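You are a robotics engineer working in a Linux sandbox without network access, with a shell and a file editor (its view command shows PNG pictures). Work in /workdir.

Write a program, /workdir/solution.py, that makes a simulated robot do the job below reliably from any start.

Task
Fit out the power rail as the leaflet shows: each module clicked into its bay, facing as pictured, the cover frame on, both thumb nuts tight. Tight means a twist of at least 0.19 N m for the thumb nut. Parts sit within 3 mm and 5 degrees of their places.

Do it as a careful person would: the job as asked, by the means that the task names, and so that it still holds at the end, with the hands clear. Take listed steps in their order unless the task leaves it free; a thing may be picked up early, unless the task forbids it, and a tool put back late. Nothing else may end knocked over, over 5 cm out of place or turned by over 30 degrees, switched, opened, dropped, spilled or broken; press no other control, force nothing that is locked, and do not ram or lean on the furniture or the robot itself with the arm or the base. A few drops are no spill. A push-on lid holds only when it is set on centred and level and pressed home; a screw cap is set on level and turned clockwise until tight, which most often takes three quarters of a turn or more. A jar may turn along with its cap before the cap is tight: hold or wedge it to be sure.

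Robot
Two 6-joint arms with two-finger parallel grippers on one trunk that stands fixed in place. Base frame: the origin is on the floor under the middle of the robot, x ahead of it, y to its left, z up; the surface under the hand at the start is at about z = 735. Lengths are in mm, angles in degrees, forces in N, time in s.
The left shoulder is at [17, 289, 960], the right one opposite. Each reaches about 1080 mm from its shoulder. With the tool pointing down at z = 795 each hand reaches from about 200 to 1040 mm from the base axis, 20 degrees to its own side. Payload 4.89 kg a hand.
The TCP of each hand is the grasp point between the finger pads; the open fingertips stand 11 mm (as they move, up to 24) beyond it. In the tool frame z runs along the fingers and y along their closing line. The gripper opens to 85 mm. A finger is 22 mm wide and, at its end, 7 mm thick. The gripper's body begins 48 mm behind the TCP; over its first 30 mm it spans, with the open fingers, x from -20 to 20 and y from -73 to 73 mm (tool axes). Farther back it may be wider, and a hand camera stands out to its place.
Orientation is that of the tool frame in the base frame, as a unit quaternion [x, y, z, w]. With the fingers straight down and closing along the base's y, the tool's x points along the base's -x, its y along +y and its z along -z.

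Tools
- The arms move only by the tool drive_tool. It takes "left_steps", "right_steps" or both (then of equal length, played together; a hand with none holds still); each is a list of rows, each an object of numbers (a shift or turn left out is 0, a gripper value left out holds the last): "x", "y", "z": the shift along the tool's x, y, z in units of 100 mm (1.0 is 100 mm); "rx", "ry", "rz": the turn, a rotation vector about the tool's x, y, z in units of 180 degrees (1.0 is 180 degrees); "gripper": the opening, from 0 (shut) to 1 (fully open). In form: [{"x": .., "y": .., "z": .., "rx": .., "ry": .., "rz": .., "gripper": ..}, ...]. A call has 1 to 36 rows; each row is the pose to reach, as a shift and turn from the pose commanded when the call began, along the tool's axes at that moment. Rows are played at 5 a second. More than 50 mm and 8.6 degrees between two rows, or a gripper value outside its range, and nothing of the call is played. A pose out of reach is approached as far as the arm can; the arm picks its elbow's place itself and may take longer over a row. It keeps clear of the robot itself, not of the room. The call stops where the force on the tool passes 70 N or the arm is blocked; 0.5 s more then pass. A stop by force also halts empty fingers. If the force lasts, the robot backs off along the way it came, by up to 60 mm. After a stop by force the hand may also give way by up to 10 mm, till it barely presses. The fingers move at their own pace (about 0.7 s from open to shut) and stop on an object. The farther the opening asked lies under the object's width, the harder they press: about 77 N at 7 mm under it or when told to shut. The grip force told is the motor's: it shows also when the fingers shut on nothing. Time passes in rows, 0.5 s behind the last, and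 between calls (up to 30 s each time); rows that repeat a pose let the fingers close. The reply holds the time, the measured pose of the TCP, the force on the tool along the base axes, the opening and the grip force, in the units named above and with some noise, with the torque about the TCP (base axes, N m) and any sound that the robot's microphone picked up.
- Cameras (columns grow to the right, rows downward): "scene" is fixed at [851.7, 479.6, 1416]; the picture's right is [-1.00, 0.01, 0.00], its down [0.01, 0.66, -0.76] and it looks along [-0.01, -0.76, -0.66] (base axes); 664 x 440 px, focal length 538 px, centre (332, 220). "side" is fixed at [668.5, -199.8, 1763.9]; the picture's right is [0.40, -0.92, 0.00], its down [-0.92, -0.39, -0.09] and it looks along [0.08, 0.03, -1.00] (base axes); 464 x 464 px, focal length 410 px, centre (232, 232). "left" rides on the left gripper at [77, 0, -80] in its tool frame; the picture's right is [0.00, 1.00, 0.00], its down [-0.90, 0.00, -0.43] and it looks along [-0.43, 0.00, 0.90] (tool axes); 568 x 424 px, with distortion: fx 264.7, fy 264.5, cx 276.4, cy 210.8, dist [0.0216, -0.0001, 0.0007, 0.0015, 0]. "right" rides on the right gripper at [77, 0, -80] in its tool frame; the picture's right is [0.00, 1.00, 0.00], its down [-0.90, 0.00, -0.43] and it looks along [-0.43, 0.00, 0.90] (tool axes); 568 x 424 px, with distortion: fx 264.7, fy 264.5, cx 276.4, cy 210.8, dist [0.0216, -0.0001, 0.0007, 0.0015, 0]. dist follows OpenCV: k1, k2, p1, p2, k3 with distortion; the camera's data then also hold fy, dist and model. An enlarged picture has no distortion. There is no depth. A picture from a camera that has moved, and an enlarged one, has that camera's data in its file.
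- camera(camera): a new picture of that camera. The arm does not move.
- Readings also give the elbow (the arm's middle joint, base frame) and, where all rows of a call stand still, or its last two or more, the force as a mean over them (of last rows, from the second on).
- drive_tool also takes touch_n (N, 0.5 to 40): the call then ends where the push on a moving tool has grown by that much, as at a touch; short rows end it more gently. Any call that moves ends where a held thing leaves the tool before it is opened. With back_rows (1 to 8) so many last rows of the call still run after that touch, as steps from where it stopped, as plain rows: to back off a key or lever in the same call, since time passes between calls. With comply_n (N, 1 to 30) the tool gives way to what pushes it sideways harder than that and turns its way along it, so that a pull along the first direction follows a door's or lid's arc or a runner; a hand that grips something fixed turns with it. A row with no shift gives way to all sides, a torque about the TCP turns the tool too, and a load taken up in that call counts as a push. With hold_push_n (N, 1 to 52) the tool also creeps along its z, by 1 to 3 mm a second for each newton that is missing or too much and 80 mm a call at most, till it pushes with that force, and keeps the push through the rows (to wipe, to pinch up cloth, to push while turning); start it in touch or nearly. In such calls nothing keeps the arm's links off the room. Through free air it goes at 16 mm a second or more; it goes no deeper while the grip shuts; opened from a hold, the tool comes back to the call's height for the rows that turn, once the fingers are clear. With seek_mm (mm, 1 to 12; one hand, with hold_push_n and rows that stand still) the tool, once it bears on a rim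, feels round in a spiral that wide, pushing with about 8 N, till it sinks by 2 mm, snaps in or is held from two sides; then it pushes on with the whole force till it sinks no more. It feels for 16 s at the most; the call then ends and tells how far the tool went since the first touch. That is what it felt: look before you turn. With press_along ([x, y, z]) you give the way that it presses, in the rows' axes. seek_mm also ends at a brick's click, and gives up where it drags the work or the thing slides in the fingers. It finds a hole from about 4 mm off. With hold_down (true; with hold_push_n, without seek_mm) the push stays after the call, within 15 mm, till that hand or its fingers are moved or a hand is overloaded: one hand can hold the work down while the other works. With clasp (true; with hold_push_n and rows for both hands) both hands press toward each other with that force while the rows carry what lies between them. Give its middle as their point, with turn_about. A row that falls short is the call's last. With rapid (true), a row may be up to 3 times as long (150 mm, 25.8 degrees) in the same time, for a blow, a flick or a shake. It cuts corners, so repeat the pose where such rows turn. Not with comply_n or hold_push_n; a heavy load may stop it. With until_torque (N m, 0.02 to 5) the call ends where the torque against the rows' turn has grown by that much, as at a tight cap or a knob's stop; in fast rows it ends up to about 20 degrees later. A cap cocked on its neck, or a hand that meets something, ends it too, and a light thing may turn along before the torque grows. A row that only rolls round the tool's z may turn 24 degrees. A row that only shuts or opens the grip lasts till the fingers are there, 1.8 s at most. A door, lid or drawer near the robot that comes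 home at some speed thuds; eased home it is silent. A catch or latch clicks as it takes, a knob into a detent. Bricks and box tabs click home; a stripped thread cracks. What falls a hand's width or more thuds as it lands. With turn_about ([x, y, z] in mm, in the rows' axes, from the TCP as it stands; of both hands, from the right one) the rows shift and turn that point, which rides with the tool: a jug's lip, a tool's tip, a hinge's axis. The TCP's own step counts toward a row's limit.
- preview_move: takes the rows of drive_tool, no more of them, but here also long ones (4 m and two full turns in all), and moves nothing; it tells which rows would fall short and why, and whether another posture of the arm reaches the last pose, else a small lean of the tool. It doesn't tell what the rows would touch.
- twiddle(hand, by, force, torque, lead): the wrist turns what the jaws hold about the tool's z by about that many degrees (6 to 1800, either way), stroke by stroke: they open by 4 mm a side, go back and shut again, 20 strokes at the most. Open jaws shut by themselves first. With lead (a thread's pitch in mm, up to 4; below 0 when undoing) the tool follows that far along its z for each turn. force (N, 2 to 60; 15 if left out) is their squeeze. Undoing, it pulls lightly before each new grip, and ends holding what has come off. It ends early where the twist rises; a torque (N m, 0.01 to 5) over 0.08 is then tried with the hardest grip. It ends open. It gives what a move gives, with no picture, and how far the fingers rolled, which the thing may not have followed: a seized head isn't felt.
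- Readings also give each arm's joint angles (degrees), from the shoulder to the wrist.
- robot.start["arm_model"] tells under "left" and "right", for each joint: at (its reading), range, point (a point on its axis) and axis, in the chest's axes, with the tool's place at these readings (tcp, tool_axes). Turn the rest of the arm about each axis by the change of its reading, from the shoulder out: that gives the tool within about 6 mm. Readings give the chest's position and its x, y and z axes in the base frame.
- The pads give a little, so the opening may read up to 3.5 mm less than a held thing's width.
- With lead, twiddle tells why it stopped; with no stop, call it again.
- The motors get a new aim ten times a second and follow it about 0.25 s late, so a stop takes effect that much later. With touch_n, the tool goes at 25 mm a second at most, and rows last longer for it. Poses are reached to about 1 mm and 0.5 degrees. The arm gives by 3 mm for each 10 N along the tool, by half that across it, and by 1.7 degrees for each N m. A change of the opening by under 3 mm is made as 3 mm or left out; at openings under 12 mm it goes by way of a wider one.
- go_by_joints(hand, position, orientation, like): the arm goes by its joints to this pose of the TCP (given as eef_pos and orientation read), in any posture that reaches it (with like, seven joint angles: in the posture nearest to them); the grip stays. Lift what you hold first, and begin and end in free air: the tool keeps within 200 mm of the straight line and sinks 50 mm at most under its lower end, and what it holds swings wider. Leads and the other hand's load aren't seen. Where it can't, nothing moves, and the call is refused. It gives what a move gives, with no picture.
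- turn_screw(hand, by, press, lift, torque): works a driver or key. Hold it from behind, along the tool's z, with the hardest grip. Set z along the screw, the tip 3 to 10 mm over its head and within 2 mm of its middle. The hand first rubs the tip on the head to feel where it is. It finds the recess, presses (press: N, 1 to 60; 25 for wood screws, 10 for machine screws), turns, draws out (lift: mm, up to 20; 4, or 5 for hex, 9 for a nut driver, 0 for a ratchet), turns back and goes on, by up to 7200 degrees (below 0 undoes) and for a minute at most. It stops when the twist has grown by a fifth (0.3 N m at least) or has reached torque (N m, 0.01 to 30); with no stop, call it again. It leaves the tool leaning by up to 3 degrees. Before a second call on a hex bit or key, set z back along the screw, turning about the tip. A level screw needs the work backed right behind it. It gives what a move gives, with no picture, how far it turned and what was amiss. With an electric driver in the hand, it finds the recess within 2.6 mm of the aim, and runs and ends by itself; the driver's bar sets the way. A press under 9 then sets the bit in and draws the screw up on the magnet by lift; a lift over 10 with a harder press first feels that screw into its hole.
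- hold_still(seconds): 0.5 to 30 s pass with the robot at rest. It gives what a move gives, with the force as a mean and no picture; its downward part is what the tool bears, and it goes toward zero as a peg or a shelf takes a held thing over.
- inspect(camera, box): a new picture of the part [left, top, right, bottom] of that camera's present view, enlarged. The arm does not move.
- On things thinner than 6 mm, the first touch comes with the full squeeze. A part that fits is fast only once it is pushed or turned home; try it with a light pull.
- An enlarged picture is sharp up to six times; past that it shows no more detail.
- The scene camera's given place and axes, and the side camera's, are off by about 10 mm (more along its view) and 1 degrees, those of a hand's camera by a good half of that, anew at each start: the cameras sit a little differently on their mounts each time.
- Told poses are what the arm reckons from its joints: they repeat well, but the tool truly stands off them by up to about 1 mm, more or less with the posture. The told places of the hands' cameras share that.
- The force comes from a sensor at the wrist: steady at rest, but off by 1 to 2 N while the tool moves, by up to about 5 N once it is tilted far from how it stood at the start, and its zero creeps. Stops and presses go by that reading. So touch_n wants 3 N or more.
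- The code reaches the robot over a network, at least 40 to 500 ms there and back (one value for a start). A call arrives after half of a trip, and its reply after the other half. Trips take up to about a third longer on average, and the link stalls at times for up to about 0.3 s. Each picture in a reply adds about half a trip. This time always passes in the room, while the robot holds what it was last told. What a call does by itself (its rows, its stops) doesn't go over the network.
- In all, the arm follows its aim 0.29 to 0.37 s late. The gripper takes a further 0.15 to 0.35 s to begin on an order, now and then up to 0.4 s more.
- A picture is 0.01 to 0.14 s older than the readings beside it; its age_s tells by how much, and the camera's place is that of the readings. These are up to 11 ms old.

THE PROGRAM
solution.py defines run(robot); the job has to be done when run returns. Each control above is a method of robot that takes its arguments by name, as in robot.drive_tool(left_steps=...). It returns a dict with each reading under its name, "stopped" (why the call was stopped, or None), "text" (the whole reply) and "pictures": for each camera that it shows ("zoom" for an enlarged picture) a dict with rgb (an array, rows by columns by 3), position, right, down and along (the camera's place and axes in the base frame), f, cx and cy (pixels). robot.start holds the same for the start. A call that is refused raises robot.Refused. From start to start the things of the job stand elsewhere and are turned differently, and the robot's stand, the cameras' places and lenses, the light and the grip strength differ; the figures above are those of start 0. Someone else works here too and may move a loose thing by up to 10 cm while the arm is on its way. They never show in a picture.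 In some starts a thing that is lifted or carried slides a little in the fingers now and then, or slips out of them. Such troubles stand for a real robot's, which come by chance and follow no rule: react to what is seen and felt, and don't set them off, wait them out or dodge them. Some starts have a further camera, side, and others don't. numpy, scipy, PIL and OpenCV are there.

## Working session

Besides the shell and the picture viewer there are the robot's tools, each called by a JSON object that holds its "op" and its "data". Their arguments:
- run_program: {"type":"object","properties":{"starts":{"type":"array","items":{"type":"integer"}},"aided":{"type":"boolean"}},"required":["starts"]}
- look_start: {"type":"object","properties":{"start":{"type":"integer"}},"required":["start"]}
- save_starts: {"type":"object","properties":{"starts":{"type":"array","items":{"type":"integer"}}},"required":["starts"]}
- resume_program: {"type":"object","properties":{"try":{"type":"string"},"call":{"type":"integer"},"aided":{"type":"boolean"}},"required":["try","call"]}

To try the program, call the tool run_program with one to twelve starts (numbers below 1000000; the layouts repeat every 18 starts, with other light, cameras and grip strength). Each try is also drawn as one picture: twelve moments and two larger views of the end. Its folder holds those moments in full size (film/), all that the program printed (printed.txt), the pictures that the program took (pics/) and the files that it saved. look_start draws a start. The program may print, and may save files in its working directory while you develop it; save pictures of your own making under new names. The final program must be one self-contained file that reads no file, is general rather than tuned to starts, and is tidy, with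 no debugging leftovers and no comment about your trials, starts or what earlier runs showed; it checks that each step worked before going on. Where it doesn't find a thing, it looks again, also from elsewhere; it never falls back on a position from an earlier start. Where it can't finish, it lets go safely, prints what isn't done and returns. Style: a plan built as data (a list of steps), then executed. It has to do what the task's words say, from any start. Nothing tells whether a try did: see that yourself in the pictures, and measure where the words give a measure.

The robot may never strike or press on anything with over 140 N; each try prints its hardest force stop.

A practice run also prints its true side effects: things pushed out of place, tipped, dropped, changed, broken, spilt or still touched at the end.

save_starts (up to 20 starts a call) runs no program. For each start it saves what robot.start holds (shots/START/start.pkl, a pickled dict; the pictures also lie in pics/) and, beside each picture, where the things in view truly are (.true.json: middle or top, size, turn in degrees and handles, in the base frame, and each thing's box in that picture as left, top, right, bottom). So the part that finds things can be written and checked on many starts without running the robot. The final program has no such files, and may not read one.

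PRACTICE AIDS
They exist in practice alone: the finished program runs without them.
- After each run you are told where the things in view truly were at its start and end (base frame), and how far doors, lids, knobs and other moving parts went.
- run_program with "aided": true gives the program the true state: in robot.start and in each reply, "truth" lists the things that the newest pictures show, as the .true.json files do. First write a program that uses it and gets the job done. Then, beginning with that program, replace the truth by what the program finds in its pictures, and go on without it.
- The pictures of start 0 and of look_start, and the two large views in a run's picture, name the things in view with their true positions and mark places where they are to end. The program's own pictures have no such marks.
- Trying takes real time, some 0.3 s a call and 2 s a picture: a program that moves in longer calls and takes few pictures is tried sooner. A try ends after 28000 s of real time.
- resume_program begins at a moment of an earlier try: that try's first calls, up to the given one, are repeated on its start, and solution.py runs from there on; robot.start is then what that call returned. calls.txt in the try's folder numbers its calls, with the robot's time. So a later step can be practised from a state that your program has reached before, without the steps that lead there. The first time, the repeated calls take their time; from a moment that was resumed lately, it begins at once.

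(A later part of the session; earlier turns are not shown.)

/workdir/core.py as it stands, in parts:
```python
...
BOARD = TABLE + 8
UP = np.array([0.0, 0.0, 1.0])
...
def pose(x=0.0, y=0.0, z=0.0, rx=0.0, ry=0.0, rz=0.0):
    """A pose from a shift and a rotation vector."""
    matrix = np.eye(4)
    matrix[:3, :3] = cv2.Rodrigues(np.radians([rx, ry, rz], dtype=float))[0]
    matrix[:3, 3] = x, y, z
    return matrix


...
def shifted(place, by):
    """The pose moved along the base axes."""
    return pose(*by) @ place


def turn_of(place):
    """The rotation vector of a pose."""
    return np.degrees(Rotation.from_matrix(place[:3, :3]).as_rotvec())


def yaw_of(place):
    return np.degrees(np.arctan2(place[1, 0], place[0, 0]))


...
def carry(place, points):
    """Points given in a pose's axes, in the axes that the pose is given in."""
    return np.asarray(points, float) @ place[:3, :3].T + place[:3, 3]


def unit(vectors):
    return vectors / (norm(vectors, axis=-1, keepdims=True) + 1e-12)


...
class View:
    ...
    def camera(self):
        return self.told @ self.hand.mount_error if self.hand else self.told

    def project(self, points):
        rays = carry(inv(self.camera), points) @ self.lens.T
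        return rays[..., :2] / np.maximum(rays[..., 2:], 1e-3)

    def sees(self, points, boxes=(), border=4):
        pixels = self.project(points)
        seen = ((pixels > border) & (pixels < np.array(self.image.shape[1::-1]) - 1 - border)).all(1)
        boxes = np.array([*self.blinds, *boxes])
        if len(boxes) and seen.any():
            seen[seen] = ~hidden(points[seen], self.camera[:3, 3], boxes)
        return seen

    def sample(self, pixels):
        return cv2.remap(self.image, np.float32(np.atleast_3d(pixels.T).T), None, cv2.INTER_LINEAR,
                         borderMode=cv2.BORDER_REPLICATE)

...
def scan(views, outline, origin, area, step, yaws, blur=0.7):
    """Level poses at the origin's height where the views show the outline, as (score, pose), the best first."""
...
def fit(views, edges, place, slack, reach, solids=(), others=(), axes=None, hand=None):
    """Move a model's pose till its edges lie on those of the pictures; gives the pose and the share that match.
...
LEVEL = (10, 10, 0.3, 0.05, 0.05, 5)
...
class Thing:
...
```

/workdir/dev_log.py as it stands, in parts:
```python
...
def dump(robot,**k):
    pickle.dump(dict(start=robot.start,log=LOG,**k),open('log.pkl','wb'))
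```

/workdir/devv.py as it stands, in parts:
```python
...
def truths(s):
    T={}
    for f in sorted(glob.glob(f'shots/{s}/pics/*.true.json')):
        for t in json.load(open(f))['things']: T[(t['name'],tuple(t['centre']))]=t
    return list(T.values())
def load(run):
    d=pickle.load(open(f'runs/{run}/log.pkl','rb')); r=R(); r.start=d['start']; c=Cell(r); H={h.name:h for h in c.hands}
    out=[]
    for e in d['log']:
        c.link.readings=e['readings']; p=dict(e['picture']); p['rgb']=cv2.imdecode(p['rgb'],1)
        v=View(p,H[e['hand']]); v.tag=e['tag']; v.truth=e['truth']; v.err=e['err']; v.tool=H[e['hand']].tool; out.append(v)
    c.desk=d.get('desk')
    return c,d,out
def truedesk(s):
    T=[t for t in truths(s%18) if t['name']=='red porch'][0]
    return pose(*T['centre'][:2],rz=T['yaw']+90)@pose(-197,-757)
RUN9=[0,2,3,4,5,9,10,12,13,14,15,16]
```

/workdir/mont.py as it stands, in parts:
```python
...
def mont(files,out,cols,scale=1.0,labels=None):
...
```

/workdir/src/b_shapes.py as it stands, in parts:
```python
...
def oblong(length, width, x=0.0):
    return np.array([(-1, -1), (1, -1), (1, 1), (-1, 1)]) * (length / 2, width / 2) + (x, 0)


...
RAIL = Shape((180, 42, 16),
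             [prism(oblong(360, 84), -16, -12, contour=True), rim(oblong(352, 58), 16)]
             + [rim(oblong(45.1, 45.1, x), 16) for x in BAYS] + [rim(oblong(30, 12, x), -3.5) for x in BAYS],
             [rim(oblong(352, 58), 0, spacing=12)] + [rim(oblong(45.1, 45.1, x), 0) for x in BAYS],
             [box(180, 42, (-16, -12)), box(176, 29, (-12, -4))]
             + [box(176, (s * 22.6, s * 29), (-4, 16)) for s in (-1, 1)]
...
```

```bash
cd /workdir && cat src/e_cell.py && cat k5.py devv.py dev_log.py t6.py
```

```text
# ---------------------------------------------------------------- the work cell

LEVEL = (10, 10, 0.3, 0.05, 0.05, 5)
FREE = (10, 10, 6, 10, 10, 10)


class Thing:
    def __init__(self, kind, shape, place):
        self.kind, self.shape, self.place = kind, shape, place

    @property
    def solids(self):
        return self.place @ self.shape.solids

    @property
    def middle(self):
        return self.place[:3, 3]


class Cell:
    """What is known of the desk and the things on it, and how the arms get about among them."""

    def __init__(self, robot):
        self.link = Link(robot)
        self.hands = [Hand(name, self.link) for name in ("right", "left")]
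        self.main = self.hands[0]
        self.desk = self.mat = self.rail = None
        self.loose = []
        self.fitted = []

    def things(self):
        """Everything that lies on the desk, with the fitted parts where the rail now has them."""
        for thing, seat in self.fitted:
            thing.place = self.rail.place @ seat
        held = [hand.held for hand in self.hands]
        known = (self.mat, self.rail, *self.loose, *(thing for thing, _ in self.fitted))
        return [thing for thing in known if thing and thing not in held]

    def obstacles(self, without=()):
        solids = [thing.solids for thing in self.things() if thing not in without]
        return np.concatenate([self.desk @ DESK_SOLIDS, *solids])

    def route(self, hand, goal, opening):
        """Joint angles along a way to the goal that stays over everything on the desk; None if there is none."""
        other = next(h for h in self.hands if h is not hand)
        room = np.array([*self.obstacles(), self.desk @ CLUTTER, *other.boxes(other.joints, other.width)])
        load = hand.hold @ hand.held.shape.solids if hand.held else None

        def gap(joints):
            return clearance(hand.boxes(joints, opening, load), room)

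        start = hand.joints
        margin = min(12, gap(start) - 1.5, gap(goal) - 1.5)
        detours = [[]] + [[np.array([swing, 30, 90, 120, 90, end[5]]) for end in (start, goal)] for swing in (12, 30)]
        for detour, lift in itertools.product(detours, (0, 2, 4, 7, 11, 16)):
            corners = np.array([start, *detour, goal])
            lengths = np.r_[0, np.cumsum(abs(np.diff(corners, axis=0)) @ (1, 1, 0.5, 0.3, 0.3, 0.2) + 0.1)]
            marks = np.linspace(0, lengths[-1], int(lengths[-1]) + 12)
            path = np.column_stack([np.interp(marks, lengths, column) for column in corners.T])
            path -= np.outer(lift * np.sin(marks / lengths[-1] * np.pi).clip(0) ** 0.7, (0, 1, 0, 1, 0, 0))
            if all(gap(joints) > margin for joints in path[1:-1]):
                return path
        return None

    def travel(self, hand, goal, opening=None):
        """Bring the tool to a pose above the things on the desk."""
        joints = hand.solve(goal)
        path = None if joints is None else self.route(hand, joints, max(hand.width, round(opening or 0)))
        if path is None:
            raise Retry(f"there is no free way for the {hand.name} hand")
        poses = [hand.links(joints)[-1] for joints in path]
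        steps = [max(np.divide(apart(a, b), (38, 7.5))) for a, b in zip(poses, poses[1:])]
        marks = np.r_[0, np.cumsum(steps)]
        rows = np.linspace(0, marks[-1], int(marks[-1]) + 2)[1:]
        between = np.column_stack([np.interp(rows, marks, column) for column in path.T])
        reply = hand.drive([hand.links(joints)[-1] for joints in between] + [goal] * 2, opening)
        if reply["stopped"]:
            raise Retry(f"the {hand.name} hand was stopped on its way: {reply['stopped']}")

    def park(self, hand):
        for x, y in ((420, 330), (360, 260), (330, 160)):
            goal = pose(x, -hand.side * y, 1060) @ DOWN
            if clearance(hand.boxes(hand.solve(goal), 85), self.obstacles()) > 15:
                return None if apart(hand.tool, goal)[0] < 20 else self.travel(hand, goal, 85)
        raise Retry(f"there is no room to park the {hand.name} hand")

    def take_over(self, hand):
        """Make room for one hand by parking the other, and see to it that its camera is calibrated."""
        self.park(next(h for h in self.hands if h is not hand))
        if not hand.calibrated and self.rail:
            self.calibrate(hand)

    def aim(self, hand, point, distance, heading=None, slant=25.0):
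        """Bring the camera to look at a point, if it can from about that distance, heading and slant."""
        room = np.array([*self.obstacles(), self.desk @ CLUTTER])
        radial = math.degrees(math.atan2(*(point - hand.base)[1::-1]))
        leans = [(0, 0)] + [(radial + by, lean) for by in (0, -45, -90, 45, 180) for lean in (12, 24, 36)]
        choices = []
        for yaw, (toward, lean), far in itertools.product(range(0, 360, 20), leans, (1, 1.3, 1.7)):
            camera = pose(rz=toward) @ pose(ry=-lean) @ pose(rz=yaw - toward) @ DOWN @ hand.mount
            sight = camera[:3, 2]
            camera[:3, 3] = point - far * distance * sight
            tool = camera @ inv(hand.mount)
            joints = hand.solve(tool)
            if joints is not None:
                cost = abs(math.degrees(math.acos(min(1, -sight[2]))) - slant) / 6 + lean / 15 + 5 * (far - 1)
                cost += strain(joints) + abs(joints - hand.joints).max() / 90
                if heading is not None:
                    cost += abs((math.degrees(math.atan2(sight[1], sight[0])) - heading + 180) % 360 - 180) / 8
                choices.append((cost, joints, tool))
        for _, joints, tool in sorted(choices, key=lambda choice: choice[0]):
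            if clearance(hand.boxes(joints, 85), room) > 14 and self.route(hand, joints, 85) is not None:
                return self.travel(hand, tool, None if hand.held else 85)
        raise Retry(f"the {hand.name} camera can't be brought to look at {np.round(point)}")

    def find_desk(self):
        hands = {hand.name: hand for hand in self.hands}
        views = [View(picture, hands.get(name)) for name, picture in self.link.robot.start["pictures"].items()]
        for turn in (40, -80, 40):
            best, second = scan(views, DESK_OUTLINE, pose(z=TABLE), ((200, 1100), (-1000, 600)), 10,
                                np.arange(-75, 75, 1.5), blur=1.1)[:2]
            if best[0] > max(0.2, second[0] / 0.9):
                self.desk = shifted(best[1], -TABLE * UP)
                self.main = min(self.hands, key=lambda hand: norm((self.at(330, 430) - hand.base)[:2]))
                return best[0]
            for hand in self.hands:
                hand.straight(hand.tool @ pose(rz=turn))
                views.append(hand.look())
        raise Retry("the desk's edge and its wall are not in sight")

    def at(self, x, y, z=TABLE):
        return carry(self.desk, (x, y, z))

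    def assembly(self):
        """Edges and solids of the rail with what is fitted to it."""
        parts = [(self.rail, np.eye(4)), *self.fitted]
        return (np.concatenate([placed(seat, thing.shape.edges) for thing, seat in parts]),
                np.concatenate([seat @ thing.shape.solids for thing, seat in parts]))

    def calibrate(self, hand):
        """Find how the camera truly sits on the hand, from views of the rail from all sides."""
        edges, solids = self.assembly()
        views = []
        for heading, x in ((0, 0), (70, -60), (140, 60), (-70, 60), (-140, -60)):
            self.aim(hand, carry(self.rail.place, (x, 0, 16)), 230, yaw_of(self.desk) + heading)
            views.append(hand.look())
            self.rail.place, share = fit(views, edges, self.rail.place, LEVEL, 9, solids, hand=hand)
            print(heading, round(share, 2), self.rail.middle.round(1), round(yaw_of(self.rail.place), 2),
                  hand.mount_error[:3, 3].round(1), turn_of(hand.mount_error).round(2))
        hand.calibrated = True


def strain(joints):
    """A cost for postures near the ends of the arm's reach."""
    return max(0.0, 32 - joints[2]) / 8 + max(0.0, abs(joints[5]) - 150) / 20
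from devv import *
from scipy.optimize import least_squares
def spot(c,v,around,area,yaws,heights):
    cands=[x for dz in heights for x in scan([v],RAIL.top,shifted(around,(16+dz)*UP),area,2.5,yaws)[:2]]
    cands.sort(key=lambda x:-x[0])
    fits=[fit([v],RAIL.edges,shifted(p,-16*UP),(10,10,10,1,1,3),5,RAIL.solids) for _,p in cands[:3]]
    return max(fits,key=lambda f:f[1]),[round(float(f[1]),2) for f in fits]
corners=np.column_stack([oblong(300,80),[10]*4])
res={}
for s in RUN9:
    c,d,V=load(f'009_start{s}'); t=time.time()
    T=[t for t in truths(s) if t['name']=='power rail'][0]
    rail=None
    for tags in(('over','cal'),('cal2',)):
        views=[];seen=[];log=[]
        for v in [v for v in V if v.tag in tags]:
            h=v.hand
            if rail is None: (p,sh),al=spot(c,v,shifted(c.desk,(BOARD+16)*UP),((150,480),(180,680)),np.arange(0,180,2),(-24,-12,0,12,24)); rail=p
            else: (p,sh),al=spot(c,v,rail,((-30,30),(-30,30)),np.arange(-3,3.1,1.5),(-24,-12,0,12,24) if not views else (0,))
            log.append(al[:2])
            views.append(v); seen.append(carry(inv(v.camera)@p,corners))
            def miss(x):
                R_=carry(pose(x[6],x[7],BOARD+16,rz=x[8]),corners)
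                return np.concatenate([(carry(w.told@pose(*x[:6]),q)-R_).ravel() for w,q in zip(views,seen)]+[x[:6]/(10,10,20,1,1,1)])
            r=least_squares(miss,[0]*6+[*rail[:2,3],yaw_of(rail)]); x=r.x
            h.mount_error=pose(*x[:6]); rail=pose(x[6],x[7],BOARD+16,rz=x[8])
        print(s,h.name,(x[6:8]-T['centre'][:2]).round(1),round((x[8]-T['yaw']+90)%180-90,2),x[:6].round(1),'true mount',(h.mount@h.mount_error)[:3,3].round(0),'rms',round(np.sqrt((r.fun**2).mean()),2),round(time.time()-t,1),log[0],min(l[0] for l in log))
        res[s,h.name]=h.mount_error
pickle.dump(res,open('errs9.pkl','wb'))
from core import *
import pickle,json,glob,time
from mont import mont
class R: Refused=Exception
def startviews(s):
    r=R(); r.start=pickle.load(open(f'shots/{s}/start.pkl','rb')); L=Link(r); H={n:Hand(n,L) for n in('left','right')}
    return {c:View(p,H.get(c)) for c,p in r.start['pictures'].items()},H
def draw(v,edges,boxes=(),scale=1,col=(255,0,255),im=None):
    if im is None: im=cv2.resize(np.clip(v.image,0,255).astype(np.uint8),None,fx=scale,fy=scale,interpolation=cv2.INTER_CUBIC)
    e=v.facing(edges,list(boxes))
    for u in v.project(e[:,0]): cv2.circle(im,tuple(np.rint(((u+.5)*scale-.5)*16).astype(int)),12,col,-1,cv2.LINE_AA,4)
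    return im
def truths(s):
    T={}
    for f in sorted(glob.glob(f'shots/{s}/pics/*.true.json')):
        for t in json.load(open(f))['things']: T[(t['name'],tuple(t['centre']))]=t
    return list(T.values())
def load(run):
    d=pickle.load(open(f'runs/{run}/log.pkl','rb')); r=R(); r.start=d['start']; c=Cell(r); H={h.name:h for h in c.hands}
    out=[]
    for e in d['log']:
        c.link.readings=e['readings']; p=dict(e['picture']); p['rgb']=cv2.imdecode(p['rgb'],1)
        v=View(p,H[e['hand']]); v.tag=e['tag']; v.truth=e['truth']; v.err=e['err']; v.tool=H[e['hand']].tool; out.append(v)
    c.desk=d.get('desk')
    return c,d,out
def truedesk(s):
    T=[t for t in truths(s%18) if t['name']=='red porch'][0]
    return pose(*T['centre'][:2],rz=T['yaw']+90)@pose(-197,-757)
RUN9=[0,2,3,4,5,9,10,12,13,14,15,16]


# ---- development only
import pickle, time
LOG=[]
_view_init=View.__init__
def _vi(self,picture,hand=None):
    _view_init(self,picture,hand)
    if hand is not None:
        p=dict(picture); p['rgb']=cv2.imencode('.png',p['rgb'],[cv2.IMWRITE_PNG_COMPRESSION,1])[1]
        LOG.append(dict(picture=p,hand=hand.name,readings={k:v for k,v in hand.link.readings.items() if k not in('pictures','text','truth','arm_model')},err=hand.mount_error.copy(),truth=getattr(hand.link,'truth',None),tag=TAG[0]))
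View.__init__=_vi
TAG=['']
_call=Link.call
def _c(self,control,**a):
    r=_call(self,control,**a)
    if r.get('pictures') and r.get('truth'): self.truth=r['truth']
    return r
Link.call=_c
def dump(robot,**k):
    pickle.dump(dict(start=robot.start,log=LOG,**k),open('log.pkl','wb'))
def run(robot):
    t0=time.time()
    c=Cell(robot)
    try:
        print('desk',c.find_desk(),c.desk[:2,3],yaw_of(c.desk),c.main.name)
        h=c.main; c.take_over(h)
        TAG[0]='over'
        c.aim(h,c.at(330,430),340,yaw_of(c.desk)); v=h.look()
        s=scan([v],RAIL.top,c.desk@pose(z=BOARD+32),((150,480),(180,680)),2.5,np.arange(0,180,1.5))
        print('rail',[round(float(x[0]),2) for x in s[:3]],s[0][1][:2,3],yaw_of(s[0][1]))
        p,sh=fit([v],RAIL.edges,shifted(s[0][1],-16*UP),LEVEL,4,RAIL.solids); print(sh)
        c.rail=Thing('rail',RAIL,p)
        TAG[0]='cal'; c.calibrate(h)
        TAG[0]='survey'
        for x,y in ((110,590),(110,360),(110,130),(340,130),(340,360),(340,590)):
            c.aim(h,c.at(x,y),300,slant=18); h.look()
        T=robot.camera(camera='scene')['truth']
        TAG[0]='close'
        for t in T:
            if 'module' in t['name'] or 'nut' in t['name']:
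                c.aim(h,np.array(t['centre']),210,slant=30); h.look(np.array(t['centre']))
        TAG[0]='cal2'; c.take_over(c.hands[1] if h is c.hands[0] else c.hands[0])
    except Retry as e: print('RETRY',e)
    print('time',c.link.readings['time_s'],'real',time.time()-t0,'cpu',time.process_time())
    dump(robot,desk=c.desk,rail=c.rail.place,errs={h.name:h.mount_error for h in c.hands})
```

View /workdir/start0/pics/000_scene.png

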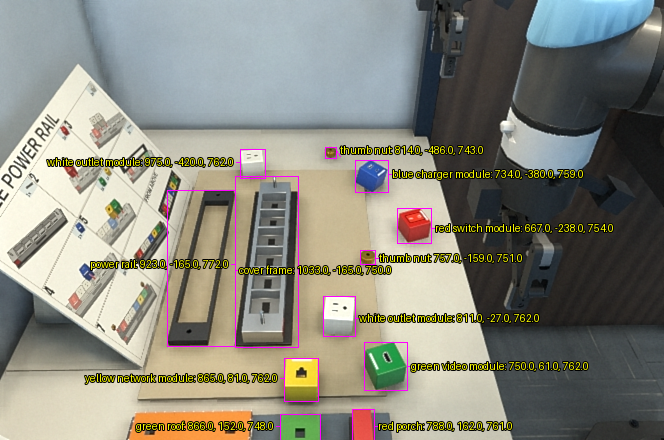

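```bash
cd /workdir && cat mont.py truth.py; python3 -c "
from devv import *
for s in range(18):
    print(s, np.round(truedesk(s)[:2,3]), round(yaw_of(truedesk(s))))
    d=inv(truedesk(s))
    print('   ',' | '.join(f\"{t['name'][:9]} {np.round(carry(d,t['centre'])).astype(int).tolist()}\" for t in truths(s) if any(k in t['name'] for k in ('module','nut','frame','rail'))))
"; python3 -c "
from devv import *
for t in truths(0): print(t)" | cut -c1-260
```

```text
import sys
from PIL import Image, ImageDraw
def mont(files,out,cols,scale=1.0,labels=None):
    ims=[Image.open(f).convert('RGB') if isinstance(f,str) else Image.fromarray(f) for f in files]
    ims=[i.resize((int(i.width*scale),int(i.height*scale)),Image.LANCZOS) if scale!=1 else i for i in ims]
    w=max(i.width for i in ims);h=max(i.height for i in ims)
    rows=(len(ims)+cols-1)//cols
    M=Image.new('RGB',(w*cols,h*rows))
    for k,i in enumerate(ims):
        M.paste(i,((k%cols)*w,(k//cols)*h))
        l=labels[k] if labels else (files[k][-34:] if isinstance(files[k],str) else str(k))
        d=ImageDraw.Draw(M); d.rectangle([(k%cols)*w,(k//cols)*h,(k%cols)*w+6*len(l)+4,(k//cols)*h+12],fill=(0,0,0)); d.text(((k%cols)*w+2,(k//cols)*h),l,fill=(255,255,0))
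    M.save(out)
if __name__=='__main__':
    mont(sys.argv[4:],sys.argv[1],int(sys.argv[2]),float(sys.argv[3]))
import json,glob,pickle
def truth(s):
    T={}
    for f in sorted(glob.glob(f'shots/{s}/pics/*.true.json')):
        for t in json.load(open(f))['things']:
            T[(t['name'],tuple(t['centre']))]=t
    return list(T.values())
if __name__=='__main__':
  for s in range(18):
    d=pickle.load(open(f'shots/{s}/start.pkl','rb'))
    print('==',s,d['left_eef_pos'],d['right_eef_pos'],d['left_orientation'],d['right_orientation'],[k for k in d if isinstance(d[k],dict)], d['chest position'])
    for t in sorted(truth(s),key=lambda t:t['name']):
        if any(k in t['name'] for k in('module','rail','frame','nut')): print('  ',t['name'].ljust(22),t['centre'],t['yaw'],t['tilt'],t['foot_top_z'])
0 [ 591. -595.] 0
    power rai [332, 430, 772] | cover fra [442, 430, 750] | red switc [76, 357, 754] | white out [220, 568, 762] | white out [384, 175, 762] | blue char [143, 215, 759] | yellow ne [274, 676, 762] | green vid [159, 656, 762] | thumb nut [166, 436, 751] | thumb nut [223, 109, 743]
1 [ 591. -645.] 0
    power rai [332, 430, 772] | cover fra [442, 430, 750] | red switc [225, 573, 762] | white out [256, 663, 762] | white out [178, 153, 759] | blue char [339, 100, 754] | yellow ne [226, 446, 762] | green vid [145, 326, 760] | thumb nut [200, 646, 751] | thumb nut [423, 174, 751]
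2 [ 591. -595.] 0
    power rai [332, 430, 772] | cover fra [442, 430, 750] | red switc [179, 433, 762] | white out [252, 663, 762] | white out [331, 192, 762] | blue char [292, 78, 754] | yellow ne [137, 517, 758] | green vid [226, 220, 762] | thumb nut [73, 542, 743] | thumb nut [386, 99, 743]
3 [ 591. -645.] 0
    power rai [332, 430, 772] | cover fra [416, 489, 750] | red switc [235, 479, 762] | white out [148, 521, 760] | white out [91, 337, 754] | blue char [145, 219, 760] | yellow ne [238, 612, 762] | green vid [112, 415, 754] | thumb nut [180, 629, 751] | thumb nut [345, 93, 743]
4 [ 591. -695.] 0
    power rai [332, 430, 772] | cover fra [442, 430, 750] | red switc [240, 442, 762] | white out [205, 665, 762] | white out [337, 133, 754] | blue char [77, 495, 754] | yellow ne [146, 459, 760] | green vid [399, 665, 762] | thumb nut [82, 554, 743] | thumb nut [133, 216, 743]
5 [ 591. -595.] 0
    power rai [329, 488, 772] | cover fra [442, 430, 750] | red switc [131, 161, 758] | white out [207, 673, 762] | white out [228, 411, 762] | blue char [231, 340, 762] | yellow ne [110, 461, 754] | green vid [217, 529, 762] | thumb nut [57, 639, 743] | thumb nut [306, 213, 751]
6 [ 591. -595.] 0
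    power rai [332, 430, 772] | cover fra [442, 430, 750] | red switc [196, 349, 762] | white out [132, 608, 758] | white out [358, 157, 760] | blue char [286, 190, 762] | yellow ne [200, 624, 762] | green vid [193, 432, 762] | thumb nut [280, 671, 751] | thumb nut [103, 305, 743]
7 [ 591. -595.] 0
    power rai [332, 430, 772] | cover fra [442, 430, 750] | red switc [120, 384, 754] | white out [428, 651, 762] | white out [229, 190, 762] | blue char [197, 486, 762] | yellow ne [125, 597, 754] | green vid [146, 298, 760] | thumb nut [85, 471, 743] | thumb nut [212, 262, 751]
8 [ 591. -595.] 0
    power rai [332, 430, 772] | cover fra [449, 328, 750] | red switc [222, 400, 762] | white out [424, 621, 762] | white out [91, 368, 754] | blue char [397, 90, 754] | yellow ne [174, 552, 762] | green vid [287, 214, 762] | thumb nut [264, 661, 751] | thumb nut [118, 501, 743]
9 [ 591. -595.] 0
    power rai [318, 413, 772] | cover fra [428, 419, 750] | red switc [181, 477, 762] | white out [200, 581, 762] | white out [233, 151, 762] | blue char [328, 129, 758] | yellow ne [116, 563, 759] | green vid [209, 366, 762] | thumb nut [259, 658, 751] | thumb nut [150, 306, 751]
10 [ 591. -645.] 0
    power rai [332, 430, 772] | cover fra [425, 257, 750] | red switc [258, 157, 760] | white out [144, 544, 759] | white out [95, 436, 754] | blue char [108, 319, 754] | yellow ne [130, 666, 758] | green vid [203, 639, 762] | thumb nut [393, 667, 751] | thumb nut [360, 143, 743]
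11 [ 591. -645.] 0
    power rai [329, 431, 772] | cover fra [439, 431, 750] | red switc [140, 480, 759] | white out [190, 670, 762] | white out [204, 219, 762] | blue char [280, 189, 762] | yellow ne [214, 550, 762] | green vid [217, 313, 762] | thumb nut [87, 566, 743] | thumb nut [375, 207, 751]
12 [ 591. -595.] 0
    power rai [332, 430, 772] | cover fra [436, 383, 750] | red switc [247, 151, 758] | white out [62, 550, 754] | white out [223, 656, 762] | blue char [167, 178, 762] | yellow ne [242, 308, 762] | green vid [91, 305, 754] | thumb nut [164, 686, 751] | thumb nut [370, 106, 743]
13 [ 591. -595.] 0
    power rai [305, 425, 772] | cover fra [415, 421, 750] | red switc [111, 404, 758] | white out [115, 650, 758] | white out [111, 201, 760] | blue char [194, 143, 758] | yellow ne [204, 619, 762] | green vid [97, 549, 754] | thumb nut [319, 652, 751] | thumb nut [272, 147, 743]
14 [ 591. -595.] 0
    power rai [332, 430, 772] | cover fra [442, 430, 750] | red switc [139, 177, 759] | white out [430, 657, 762] | white out [283, 201, 762] | blue char [376, 92, 754] | yellow ne [144, 471, 759] | green vid [103, 392, 754] | thumb nut [307, 669, 751] | thumb nut [225, 224, 751]
15 [909. -74.] 45
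    power rai [332, 430, 772] | cover fra [442, 430, 750] | red switc [208, 264, 762] | white out [271, 671, 762] | white out [329, 106, 754] | blue char [87, 206, 754] | yellow ne [133, 495, 758] | green vid [243, 421, 762] | thumb nut [114, 420, 743] | thumb nut [104, 310, 743]
16 [ 591. -595.] 0
    power rai [332, 430, 772] | cover fra [442, 430, 750] | red switc [210, 491, 762] | white out [259, 654, 762] | white out [66, 396, 754] | blue char [408, 107, 754] | yellow ne [93, 549, 754] | green vid [405, 652, 762] | thumb nut [195, 641, 751] | thumb nut [143, 286, 747]
17 [ 591. -595.] 0
    power rai [332, 430, 772] | cover fra [451, 327, 750] | red switc [167, 304, 762] | white out [348, 657, 762] | white out [189, 132, 754] | blue char [340, 95, 754] | yellow ne [201, 650, 762] | green vid [169, 485, 762] | thumb nut [290, 638, 751] | thumb nut [160, 194, 751]
{'name': 'power rail', 'centre': [923.0, -165.0, 772.0], 'size': [360.0, 84.0, 58.0], 'yaw': -90.0, 'tilt': 0, 'foot_top_z': [743.0, 801.0], 'box': [188, 125, 332, 209]}
{'name': 'cover frame', 'centre': [1033.0, -165.0, 750.0], 'size': [352.0, 58.0, 14.0], 'yaw': -90.0, 'tilt': 0, 'foot_top_z': [743.0, 757.0], 'box': [208, 90, 345, 164]}
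{'name': 'red switch module', 'centre': [667.0, -238.0, 754.0], 'size': [44.0, 44.0, 38.0], 'yaw': -70.0, 'tilt': 0, 'foot_top_z': [735.0, 773.0], 'box': [238, 262, 257, 281]}
{'name': 'white outlet module', 'centre': [811.0, -27.0, 762.0], 'size': [44.0, 44.0, 38.0], 'yaw': -96.0, 'tilt': 0, 'foot_top_z': [743.0, 781.0], 'box': [179, 171, 204, 197]}
{'name': 'white outlet module', 'centre': [975.0, -420.0, 762.0], 'size': [44.0, 44.0, 38.0], 'yaw': -81.0, 'tilt': 0, 'foot_top_z': [743.0, 781.0], 'box': [351, 173, 376, 197]}
{'name': 'blue charger module', 'centre': [734.0, -380.0, 759.0], 'size': [44.0, 44.0, 38.0], 'yaw': -125.0, 'tilt': 12, 'foot_top_z': [735.0, 784.0], 'box': [299, 256, 325, 282]}
{'name': 'yellow network module', 'centre': [865.0, 81.0, 762.0], 'size': [44.0, 44.0, 38.0], 'yaw': -1.0, 'tilt': 0, 'foot_top_z': [743.0, 781.0], 'box': [148, 135, 173, 161]}
{'name': 'green video module', 'centre': [750.0, 61.0, 762.0], 'size': [44.0, 44.0, 38.0], 'yaw': 108.0, 'tilt': 0, 'foot_top_z': [743.0, 781.0], 'box': [138, 182, 160, 204]}
{'name': 'thumb nut', 'centre': [757.0, -159.0, 751.0], 'size': [26.0, 26.0, 16.0], 'yaw': 2.0, 'tilt': 0, 'foot_top_z': [743.0, 759.0], 'box': [227, 220, 237, 231]}
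{'name': 'thumb nut', 'centre': [814.0, -486.0, 743.0], 'size': [26.0, 26.0, 16.0], 'yaw': -24.0, 'tilt': 0, 'foot_top_z': [735.0, 751.0], 'box': [356, 250, 368, 261]}
{'name': 'red porch', 'centre': [788.0, 162.0, 761.0], 'size': [54.0, 24.0, 37.0], 'yaw': -90.0, 'tilt': 0, 'foot_top_z': [743.0, 780.0], 'box': [105, 154, 129, 171]}
{'name': 'mast', 'centre': [783.0, 233.0, 768.0], 'size': [24.0, 24.0, 50.0], 'yaw': 0.0, 'tilt': 0, 'foot_top_z': [743.0, 793.0], 'box': [87, 151, 99, 161]}
{'name': 'green roof', 'centre': [866.0, 152.0, 748.0], 'size': [50.0, 50.0, 10.0], 'yaw': -90.0, 'tilt': 0, 'foot_top_z': [743.0, 753.0], 'box': [123, 126, 149, 152]}
{'name': 'site sign', 'centre': [818.0, 295.0, 762.0], 'size': [42.0, 6.0, 38.0], 'yaw': -90.0, 'tilt': 0, 'foot_top_z': [743.0, 781.0], 'box': [64, 126, 83, 137]}
{'name': 'white roof', 'centre': [856.0, 233.0, 748.0], 'size': [50.0, 50.0, 10.0], 'yaw': -90.0, 'tilt': 0, 'foot_top_z': [743.0, 753.0], 'box': [92, 118, 119, 143]}
{'name': 'model tree', 'centre': [818.0, 365.0, 769.0], 'size': [24.0, 24.0, 52.0], 'yaw': -90.0, 'tilt': 0, 'foot_top_z': [743.0, 795.0], 'box': [41, 114, 53, 126]}
```

```bash
cd /workdir && python3 -c "
from devv import *
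for s in range(18):
    T=truths(s); d=truedesk(s)
    print(s,' | '.join(f\"{t['name'][:9]} y{round(t['yaw']-yaw_of(d))} t{t['tilt']} {t['foot_top_z']}\" for t in T if any(k in t['name'] for k in ('frame','rail')) or (any(k in t['name'] for k in ('module','nut')) and t['tilt']>16)), [t['tilt'] for t in T if any(k in t['name'] for k in ('module','nut')) and t['tilt']>0])
"; ls runs; cat t4.py | head -80
```

```text
0 power rai y-90 t0 [743.0, 801.0] | cover fra y-90 t0 [743.0, 757.0] [12]
1 power rai y-90 t0 [743.0, 801.0] | cover fra y-90 t0 [743.0, 757.0] [12, 13]
2 power rai y-90 t0 [743.0, 801.0] | cover fra y-90 t0 [743.0, 757.0] [11]
3 power rai y-90 t0 [743.0, 801.0] | cover fra y90 t0 [743.0, 757.0] [14, 14]
4 power rai y-90 t0 [743.0, 801.0] | cover fra y-90 t0 [743.0, 757.0] [13]
5 power rai y87 t0 [743.0, 801.0] | cover fra y-90 t0 [743.0, 757.0] [11]
6 power rai y-90 t0 [743.0, 801.0] | cover fra y-90 t0 [743.0, 757.0] [11, 13]
7 power rai y-90 t0 [743.0, 801.0] | cover fra y-90 t0 [743.0, 757.0] [13]
8 power rai y-90 t0 [743.0, 801.0] | cover fra y-92 t0 [743.0, 757.0] []
9 power rai y-87 t0 [743.0, 801.0] | cover fra y-87 t0 [743.0, 757.0] [9, 10]
10 power rai y-90 t0 [743.0, 801.0] | cover fra y90 t0 [743.0, 757.0] [13, 15, 9]
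11 power rai y-90 t0 [743.0, 801.0] | cover fra y-90 t0 [743.0, 757.0] [13]
12 power rai y-90 t0 [743.0, 801.0] | cover fra y-92 t0 [743.0, 757.0] [13]
13 power rai y-92 t0 [743.0, 801.0] | cover fra y-92 t0 [743.0, 757.0] [13, 12, 13, 9]
14 power rai y-90 t0 [743.0, 801.0] | cover fra y-90 t0 [743.0, 757.0] [10, 15]
15 power rai y-90 t0 [743.0, 801.0] | cover fra y-90 t0 [743.0, 757.0] [12]
16 power rai y-90 t0 [743.0, 801.0] | cover fra y-90 t0 [743.0, 757.0] | thumb nut y87 t90 [732.0, 763.0] [90]
17 power rai y-90 t0 [743.0, 801.0] | cover fra y89 t0 [743.0, 757.0] []
002_start4
003_start0
004_start0
005_start4
006_start1
006_start4
007_start4
009_start0
009_start10
009_start12
009_start13
009_start14
009_start15
009_start16
009_start2
009_start3
009_start4
009_start5
009_start9
def run(robot):
    a=A(robot); h='right'; T={}
    for t in robot.start['truth']: T.setdefault(t['name'],[]).append(t)
    y0=T['power rail'][0]['centre'][1]
    a.move('left',[560,250,1000],ori(0))
    R=ori(0,22); z=R[:,2]
    tipdrop=24*np.cos(np.radians(22))+11*np.sin(np.radians(22))
    g=np.array([1033-14*np.sin(np.radians(22)),y0-159.7,744.5+tipdrop])
    go(a,h,g-z*70,R,grip=48); go(a,h,g,R,fine=True); a.grip(h,0); a.call('camera',camera='right')
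    go(a,h,g+[0,0,66],R); tr(a,names=('frame',)); print(a.last[h+'_ft_force'],a.last[h+'_moment'])
    g2=g+[-110,0,66]; go(a,h,g2,R,fine=True); tr(a,'right',names=('frame',))
    r=a.move(h,g+[-110,0,30],R,touch_n=5); tr(a,names=('frame','power rail'))
    a.grip(h,48); go(a,h,g+[-110,0,100],R); tr(a,'right',names=('frame','power rail'))
    n=min(T['thumb nut'],key=lambda t:t['centre'][0])['centre']; R=ori(-90 if y0<-250 else 0)
    go(a,h,[n[0],n[1],n[2]+80],R,grip=42); a.call('camera',camera='right'); go(a,h,[n[0],n[1],n[2]+8+11],R,fine=True); a.grip(h,0); a.call('camera',camera='right')
    go(a,h,[n[0],n[1],860],R); R=ori(0); go(a,h,[923,y0-160,850],R); a.call('camera',camera='right'); go(a,h,[923,y0-160,832],R,fine=True); a.call('camera',camera='right')
    r=a.move(h,[923,y0-160,805],R,touch_n=4); tr(a,names=('nut',))
    for i in range(3):
        r=a.call('twiddle',hand=h,by=360,force=15,torque=0.25,lead=1.5); print([l for l in r['text'].split('\n') if not l.startswith(('left','chest'))],a.dt); tr(a,'right',names=('nut','power rail'))
    a.save()
```

```bash
cd /workdir && python3 -c "
from devv import *
c,d,V=load('009_start13')
ims=[np.clip(v.image,0,255).astype(np.uint8) for v in V if v.tag in('over','survey','cal')]
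mont(ims,'v/m.png',3,0.8,[v.tag for v in V if v.tag in('over','survey','cal')])"
```

```text
(no output)
```

View /workdir/v/m.png

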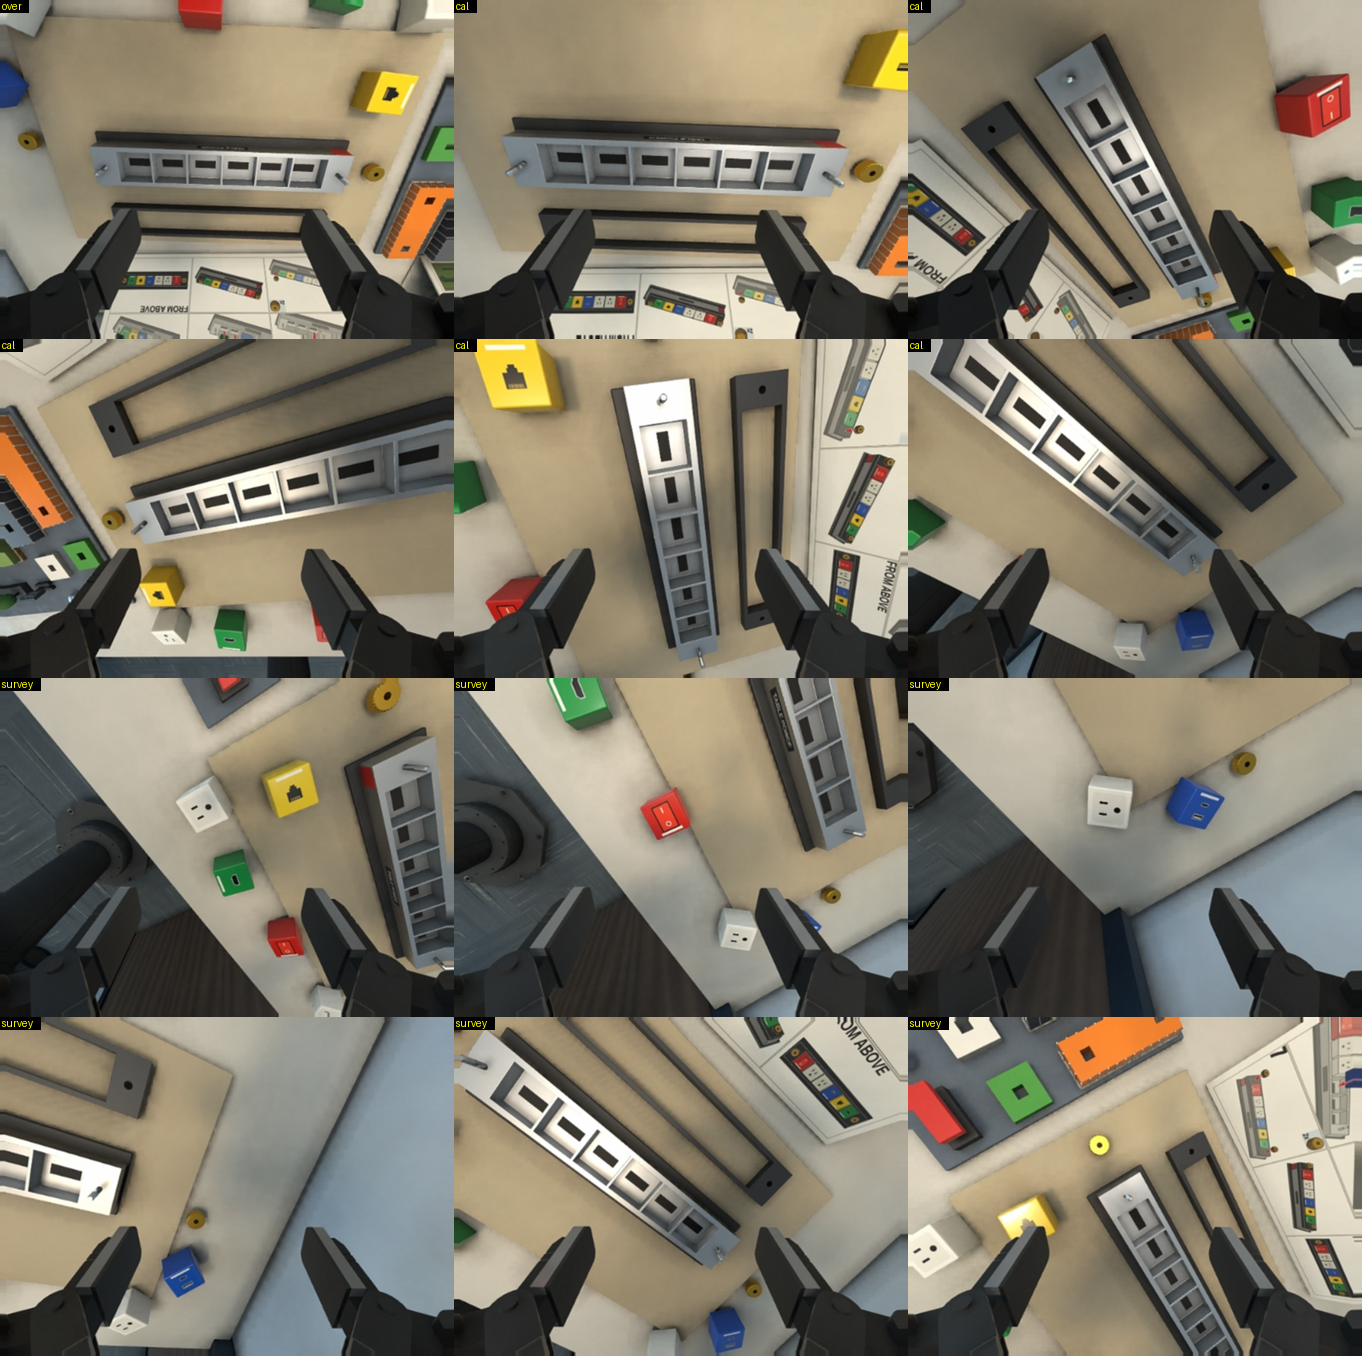

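```bash
cd /workdir && cat > k6.py <<'EOF'
from devv import *
from scipy.optimize import least_squares
def spot(v,around,area,yaws,heights):
    cands=[x for dz in heights for x in scan([v],RAIL.top,shifted(around,(16+dz)*UP),area,2.5,yaws)[:2]]
    cands.sort(key=lambda x:-x[0])
    fits=[fit([v],RAIL.edges,shifted(p,-16*UP),(10,10,10,1,1,3),5,RAIL.solids) for _,p in cands[:3]]
    return fit([v],RAIL.edges,max(fits,key=lambda f:f[1])[0],(10,10,10,2,2,3),3,RAIL.solids)
corners=np.column_stack([oblong(300,80),[10]*4])
res={};rails={}
for s in RUN9:
    c,d,V=load(f'009_start{s}'); t=time.time()
    T=[t for t in truths(s) if t['name']=='power rail'][0]
    rail=None
    for tags in(('over','cal'),('cal2',)):
        views=[];seen=[];log=[]
        for v in [v for v in V if v.tag in tags]:
            h=v.hand
            if rail is None: p,sh=spot(v,shifted(c.desk,(BOARD+16)*UP),((150,480),(180,680)),np.arange(0,180,2),(-24,-12,0,12,24)); rail=p
            else: p,sh=spot(v,rail,((-30,30),(-30,30)),np.arange(-3,3.1,1),(-24,-12,0,12,24) if not views else (-4,4))
            log.append(round(float(sh),2))
            if sh<0.8: continue
            views.append(v); seen.append(carry(inv(v.camera)@p,corners))
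            def miss(x):
                R_=carry(pose(x[6],x[7],BOARD+16,rz=x[8]),corners)
                return np.concatenate([(carry(w.told@pose(*x[:6]),q)-R_).ravel() for w,q in zip(views,seen)]+[x[:6]/(10,10,20,1,1,1)])
            r=least_squares(miss,[0]*6+[*rail[:2,3],yaw_of(rail)]); x=r.x
            h.mount_error=pose(*x[:6]); rail=pose(x[6],x[7],BOARD+16,rz=x[8])
        e0=h.mount_error.copy()
        rail,sh=fit(views,RAIL.edges,rail,LEVEL,2.5,RAIL.solids,hand=h)
        dd=inv(e0)@h.mount_error
        print(s,h.name,(rail[:3,3]-T['centre']+13*UP).round(1),round((yaw_of(rail)-T['yaw']+90)%180-90,2),'chg',dd[:3,3].round(1),turn_of(dd).round(2),'rms',round(np.sqrt((r.fun**2).mean()),2),round(time.time()-t,1),log,round(sh,2))
        res[s,h.name]=h.mount_error; rails[s,h.name]=rail
pickle.dump((res,rails),open('errs9.pkl','wb'))
EOF
python3 k6.py
```

```text
0 right [0.2 0.1 0.3] -0.0 chg [ 0.1  0.  -0.3] [-0.   -0.03  0.01] rms 0.41 5.4 [1.0, 0.99, 0.98, 0.94, 0.94, 0.89] 0.96
0 left [-0.   0.3 -0.1] -0.04 chg [ 0.3 -0.1  0.1] [-0.04  0.01 -0.03] rms 0.6 6.8 [0.99, 0.98, 0.96, 0.97, 0.98] 0.99
2 right [ 0.4 -0.8  0.1] 0.0 chg [ 0.1 -0.2 -0.1] [-0.05 -0.03 -0.04] rms 0.52 5.8 [0.99, 0.98, 0.98, 0.98, 0.99, 0.99] 0.98
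2 left [ 0.   1.2 -0.1] -0.03 chg [ 0.6 -0.4  0.1] [-0.12 -0.07  0.03] rms 0.58 6.9 [0.99, 0.98, 0.98, 0.97, 0.98] 0.99
3 right [ 0.   0.2 -0. ] 0.01 chg [0.4 0.2 0.2] [ 0.04 -0.07 -0.06] rms 0.68 4.7 [0.99, 0.99, 0.97, 0.94, 0.99, 0.93] 0.96
3 left [-0.2  0.1 -0.1] -0.0 chg [ 0.7  0.3 -0.2] [ 0.03 -0.14  0.06] rms 0.58 5.9 [0.99, 0.99, 0.97, 0.95, 0.98] 0.98
4 right [ 0.1  0.4 -0.1] -0.05 chg [ 0.3 -0.5  0.2] [-0.11 -0.07 -0.03] rms 0.43 4.6 [0.99, 0.99, 0.98, 0.98, 0.95, 0.99] 0.97
4 left [-0.8  0.7  0. ] -0.07 chg [ 0.8 -0.1 -0.1] [-0.03 -0.13  0.12] rms 0.42 5.6 [0.99, 0.93, 0.99, 0.99, 0.98] 0.97
5 right [-0.1 -0.  -0.1] 0.05 chg [ 0.5 -0.1  0.2] [-0.02 -0.08  0.18] rms 0.8 4.5 [0.97, 0.97, 0.98, 0.92, 0.91, 0.92] 0.95
5 left [-0.3 -0.2 -0. ] -0.01 chg [-0.2  0.4  0. ] [0.06 0.07 0.01] rms 0.52 5.5 [0.89, 0.98, 0.98, 0.97, 0.98] 0.97
9 right [ 0.7  0.4 -0.1] -0.19 chg [0.2 0.3 0.4] [ 0.09 -0.05  0.05] rms 0.69 4.5 [0.97, 0.98, 0.97, 0.98, 0.97, 0.95] 0.98
9 left [ 0.5  1.2 -0.3] -0.34 chg [-0.1 -1.1  0.2] [-0.18  0.01  0.01] rms 0.56 5.7 [0.98, 0.98, 0.98, 0.98, 0.98] 0.99
10 right [0.  0.3 0. ] 0.19 chg [ 0.4 -0.1  0.4] [-0.03 -0.09  0.02] rms 0.64 4.6 [0.98, 0.99, 0.74, 0.97, 0.94, 0.98] 0.98
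10 left [-0.3 -0.2 -0. ] -0.02 chg [ 0.5  0.2 -0.1] [ 0.02 -0.12  0.03] rms 0.52 5.7 [0.99, 0.98, 0.98, 0.97, 0.99] 0.99
12 right [ 0.   0.4 -0.1] -0.02 chg [0.5 0.1 0. ] [ 0.04 -0.1   0.16] rms 0.37 4.6 [1.0, 0.99, 0.95, 0.98, 0.97, 0.99] 0.98
12 left [-1.1 -0.2 -0.5] -0.25 chg [-0.2 -0.8  0.3] [-0.07  0.05  0.05] rms 0.49 5.7 [0.99, 0.98, 0.99, 0.97, 0.99] 0.99
13 right [ 0.2 -0.2 -0.2] -0.03 chg [0.8 0.  0.1] [ 0.03 -0.15  0.02] rms 0.35 4.8 [0.99, 0.99, 0.99, 0.99, 0.97, 0.99] 0.99
13 left [-0.2 -1.2  0.2] -0.06 chg [ 0.6  0.3 -0.4] [-0.01 -0.07  0.01] rms 0.39 6.0 [0.98, 0.99, 0.99, 0.97, 0.99] 0.99
14 right [-0.1 -0.8 -0.2] 0.02 chg [0.  0.  0.1] [ 0.03 -0.03 -0.11] rms 0.48 4.8 [0.99, 0.99, 0.98, 0.99, 0.97, 1.0] 0.99
14 left [ 0.2 -0.  -0.2] -0.09 chg [-0.1 -0.1  0. ] [-0.02  0.06  0.02] rms 0.43 6.0 [0.99, 0.99, 0.99, 0.99, 0.98] 0.99
15 left [-0.2  0.5 -0. ] -0.19 chg [-0.2  0.   0.3] [0.01 0.07 0.16] rms 0.84 4.8 [0.95, 0.97, 0.95, 0.98, 0.96, 0.97] 0.98
15 right [-1.1  0.9  0. ] -0.0 chg [ 0.6 -1.5  0.8] [-0.21 -0.1   0.13] rms 0.6 5.9 [0.91, 0.91, 0.93, 0.91, 0.94] 0.91
16 right [-0.2  0.1  0. ] 0.0 chg [0.1 0.  0.5] [-0.02  0.    0.14] rms 0.92 4.7 [0.91, 0.98, 0.89, 0.98, 0.98, 0.96] 0.96
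16 left [-0.7 -0.  -0.1] -0.08 chg [ 0.4 -0.2 -0.1] [-0.09 -0.05  0.02] rms 0.48 5.9 [0.99, 0.99, 0.99, 0.99, 0.98] 0.99
```

```bash
cd /workdir && cat >> devv.py <<'EOF'
def loadc(s):
    c,d,V=load(f'009_start{s}'); res,rails=pickle.load(open('errs9.pkl','rb'))
    for h in c.hands: h.mount_error=res[s,h.name]; h.calibrated=True
    c.main=V[0].hand
    c.rail=Thing('rail',RAIL,rails[s,c.main.name])
    return c,d,V
def rect(v,P,xr,yr,k=4):
    xs=np.arange(xr[0],xr[1],1/k); ys=np.arange(yr[1],yr[0],-1/k)
    g=carry(P,np.stack([*np.meshgrid(xs,ys),np.zeros((len(ys),len(xs)))],2))
    return np.clip(v.sample(v.project(g)),0,255).astype(np.uint8)
def tpose(t): return pose(*t['centre'],rz=t['yaw'])
EOF
python3 -c "
from devv import *
ims=[];lab=[]
for s in (0,5,13,16):
    c,d,V=loadc(s); T=[t for t in truths(s) if t['name']=='power rail'][0]
    P=c.rail.place
    if abs((yaw_of(P)-T['yaw']+180)%360-180)>90: P=P@pose(rz=180)
    best=max([v for v in V if v.tag in('cal','over','survey') and v.sees(carry(P,[(-170,-29,5)]))[0]],key=lambda v:unit(carry(inv(P),v.camera[:3,3])-(-170,-29,5))[1]*-1)
    ims.append(rect(best,P@pose(y=-29,rx=90),(-190,60),(-20,20),4)); lab.append(str(s))
mont(ims,'v/m.png',1,1,lab)
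ims=[];lab=[]
for s in (0,2,3,4,9,16):
    c,d,V=loadc(s)
    T=[t for t in truths(s) if 'module' in t['name'] or 'nut' in t['name']]
    for v in V:
        if v.tag=='close':
            t=min(T,key=lambda t:norm(v.project(np.array(t['centre']))-np.array(v.image.shape[1::-1])/2))
            ims.append(rect(v,tpose(t)@pose(z=19 if 'module' in t['name'] else 8),(-32,32),(-32,32),2.5)); lab.append(f\"{s} t{t['tilt']}\")
mont(ims,'v/m2.png',8,1,lab)
"
```

```text
(no output)
```

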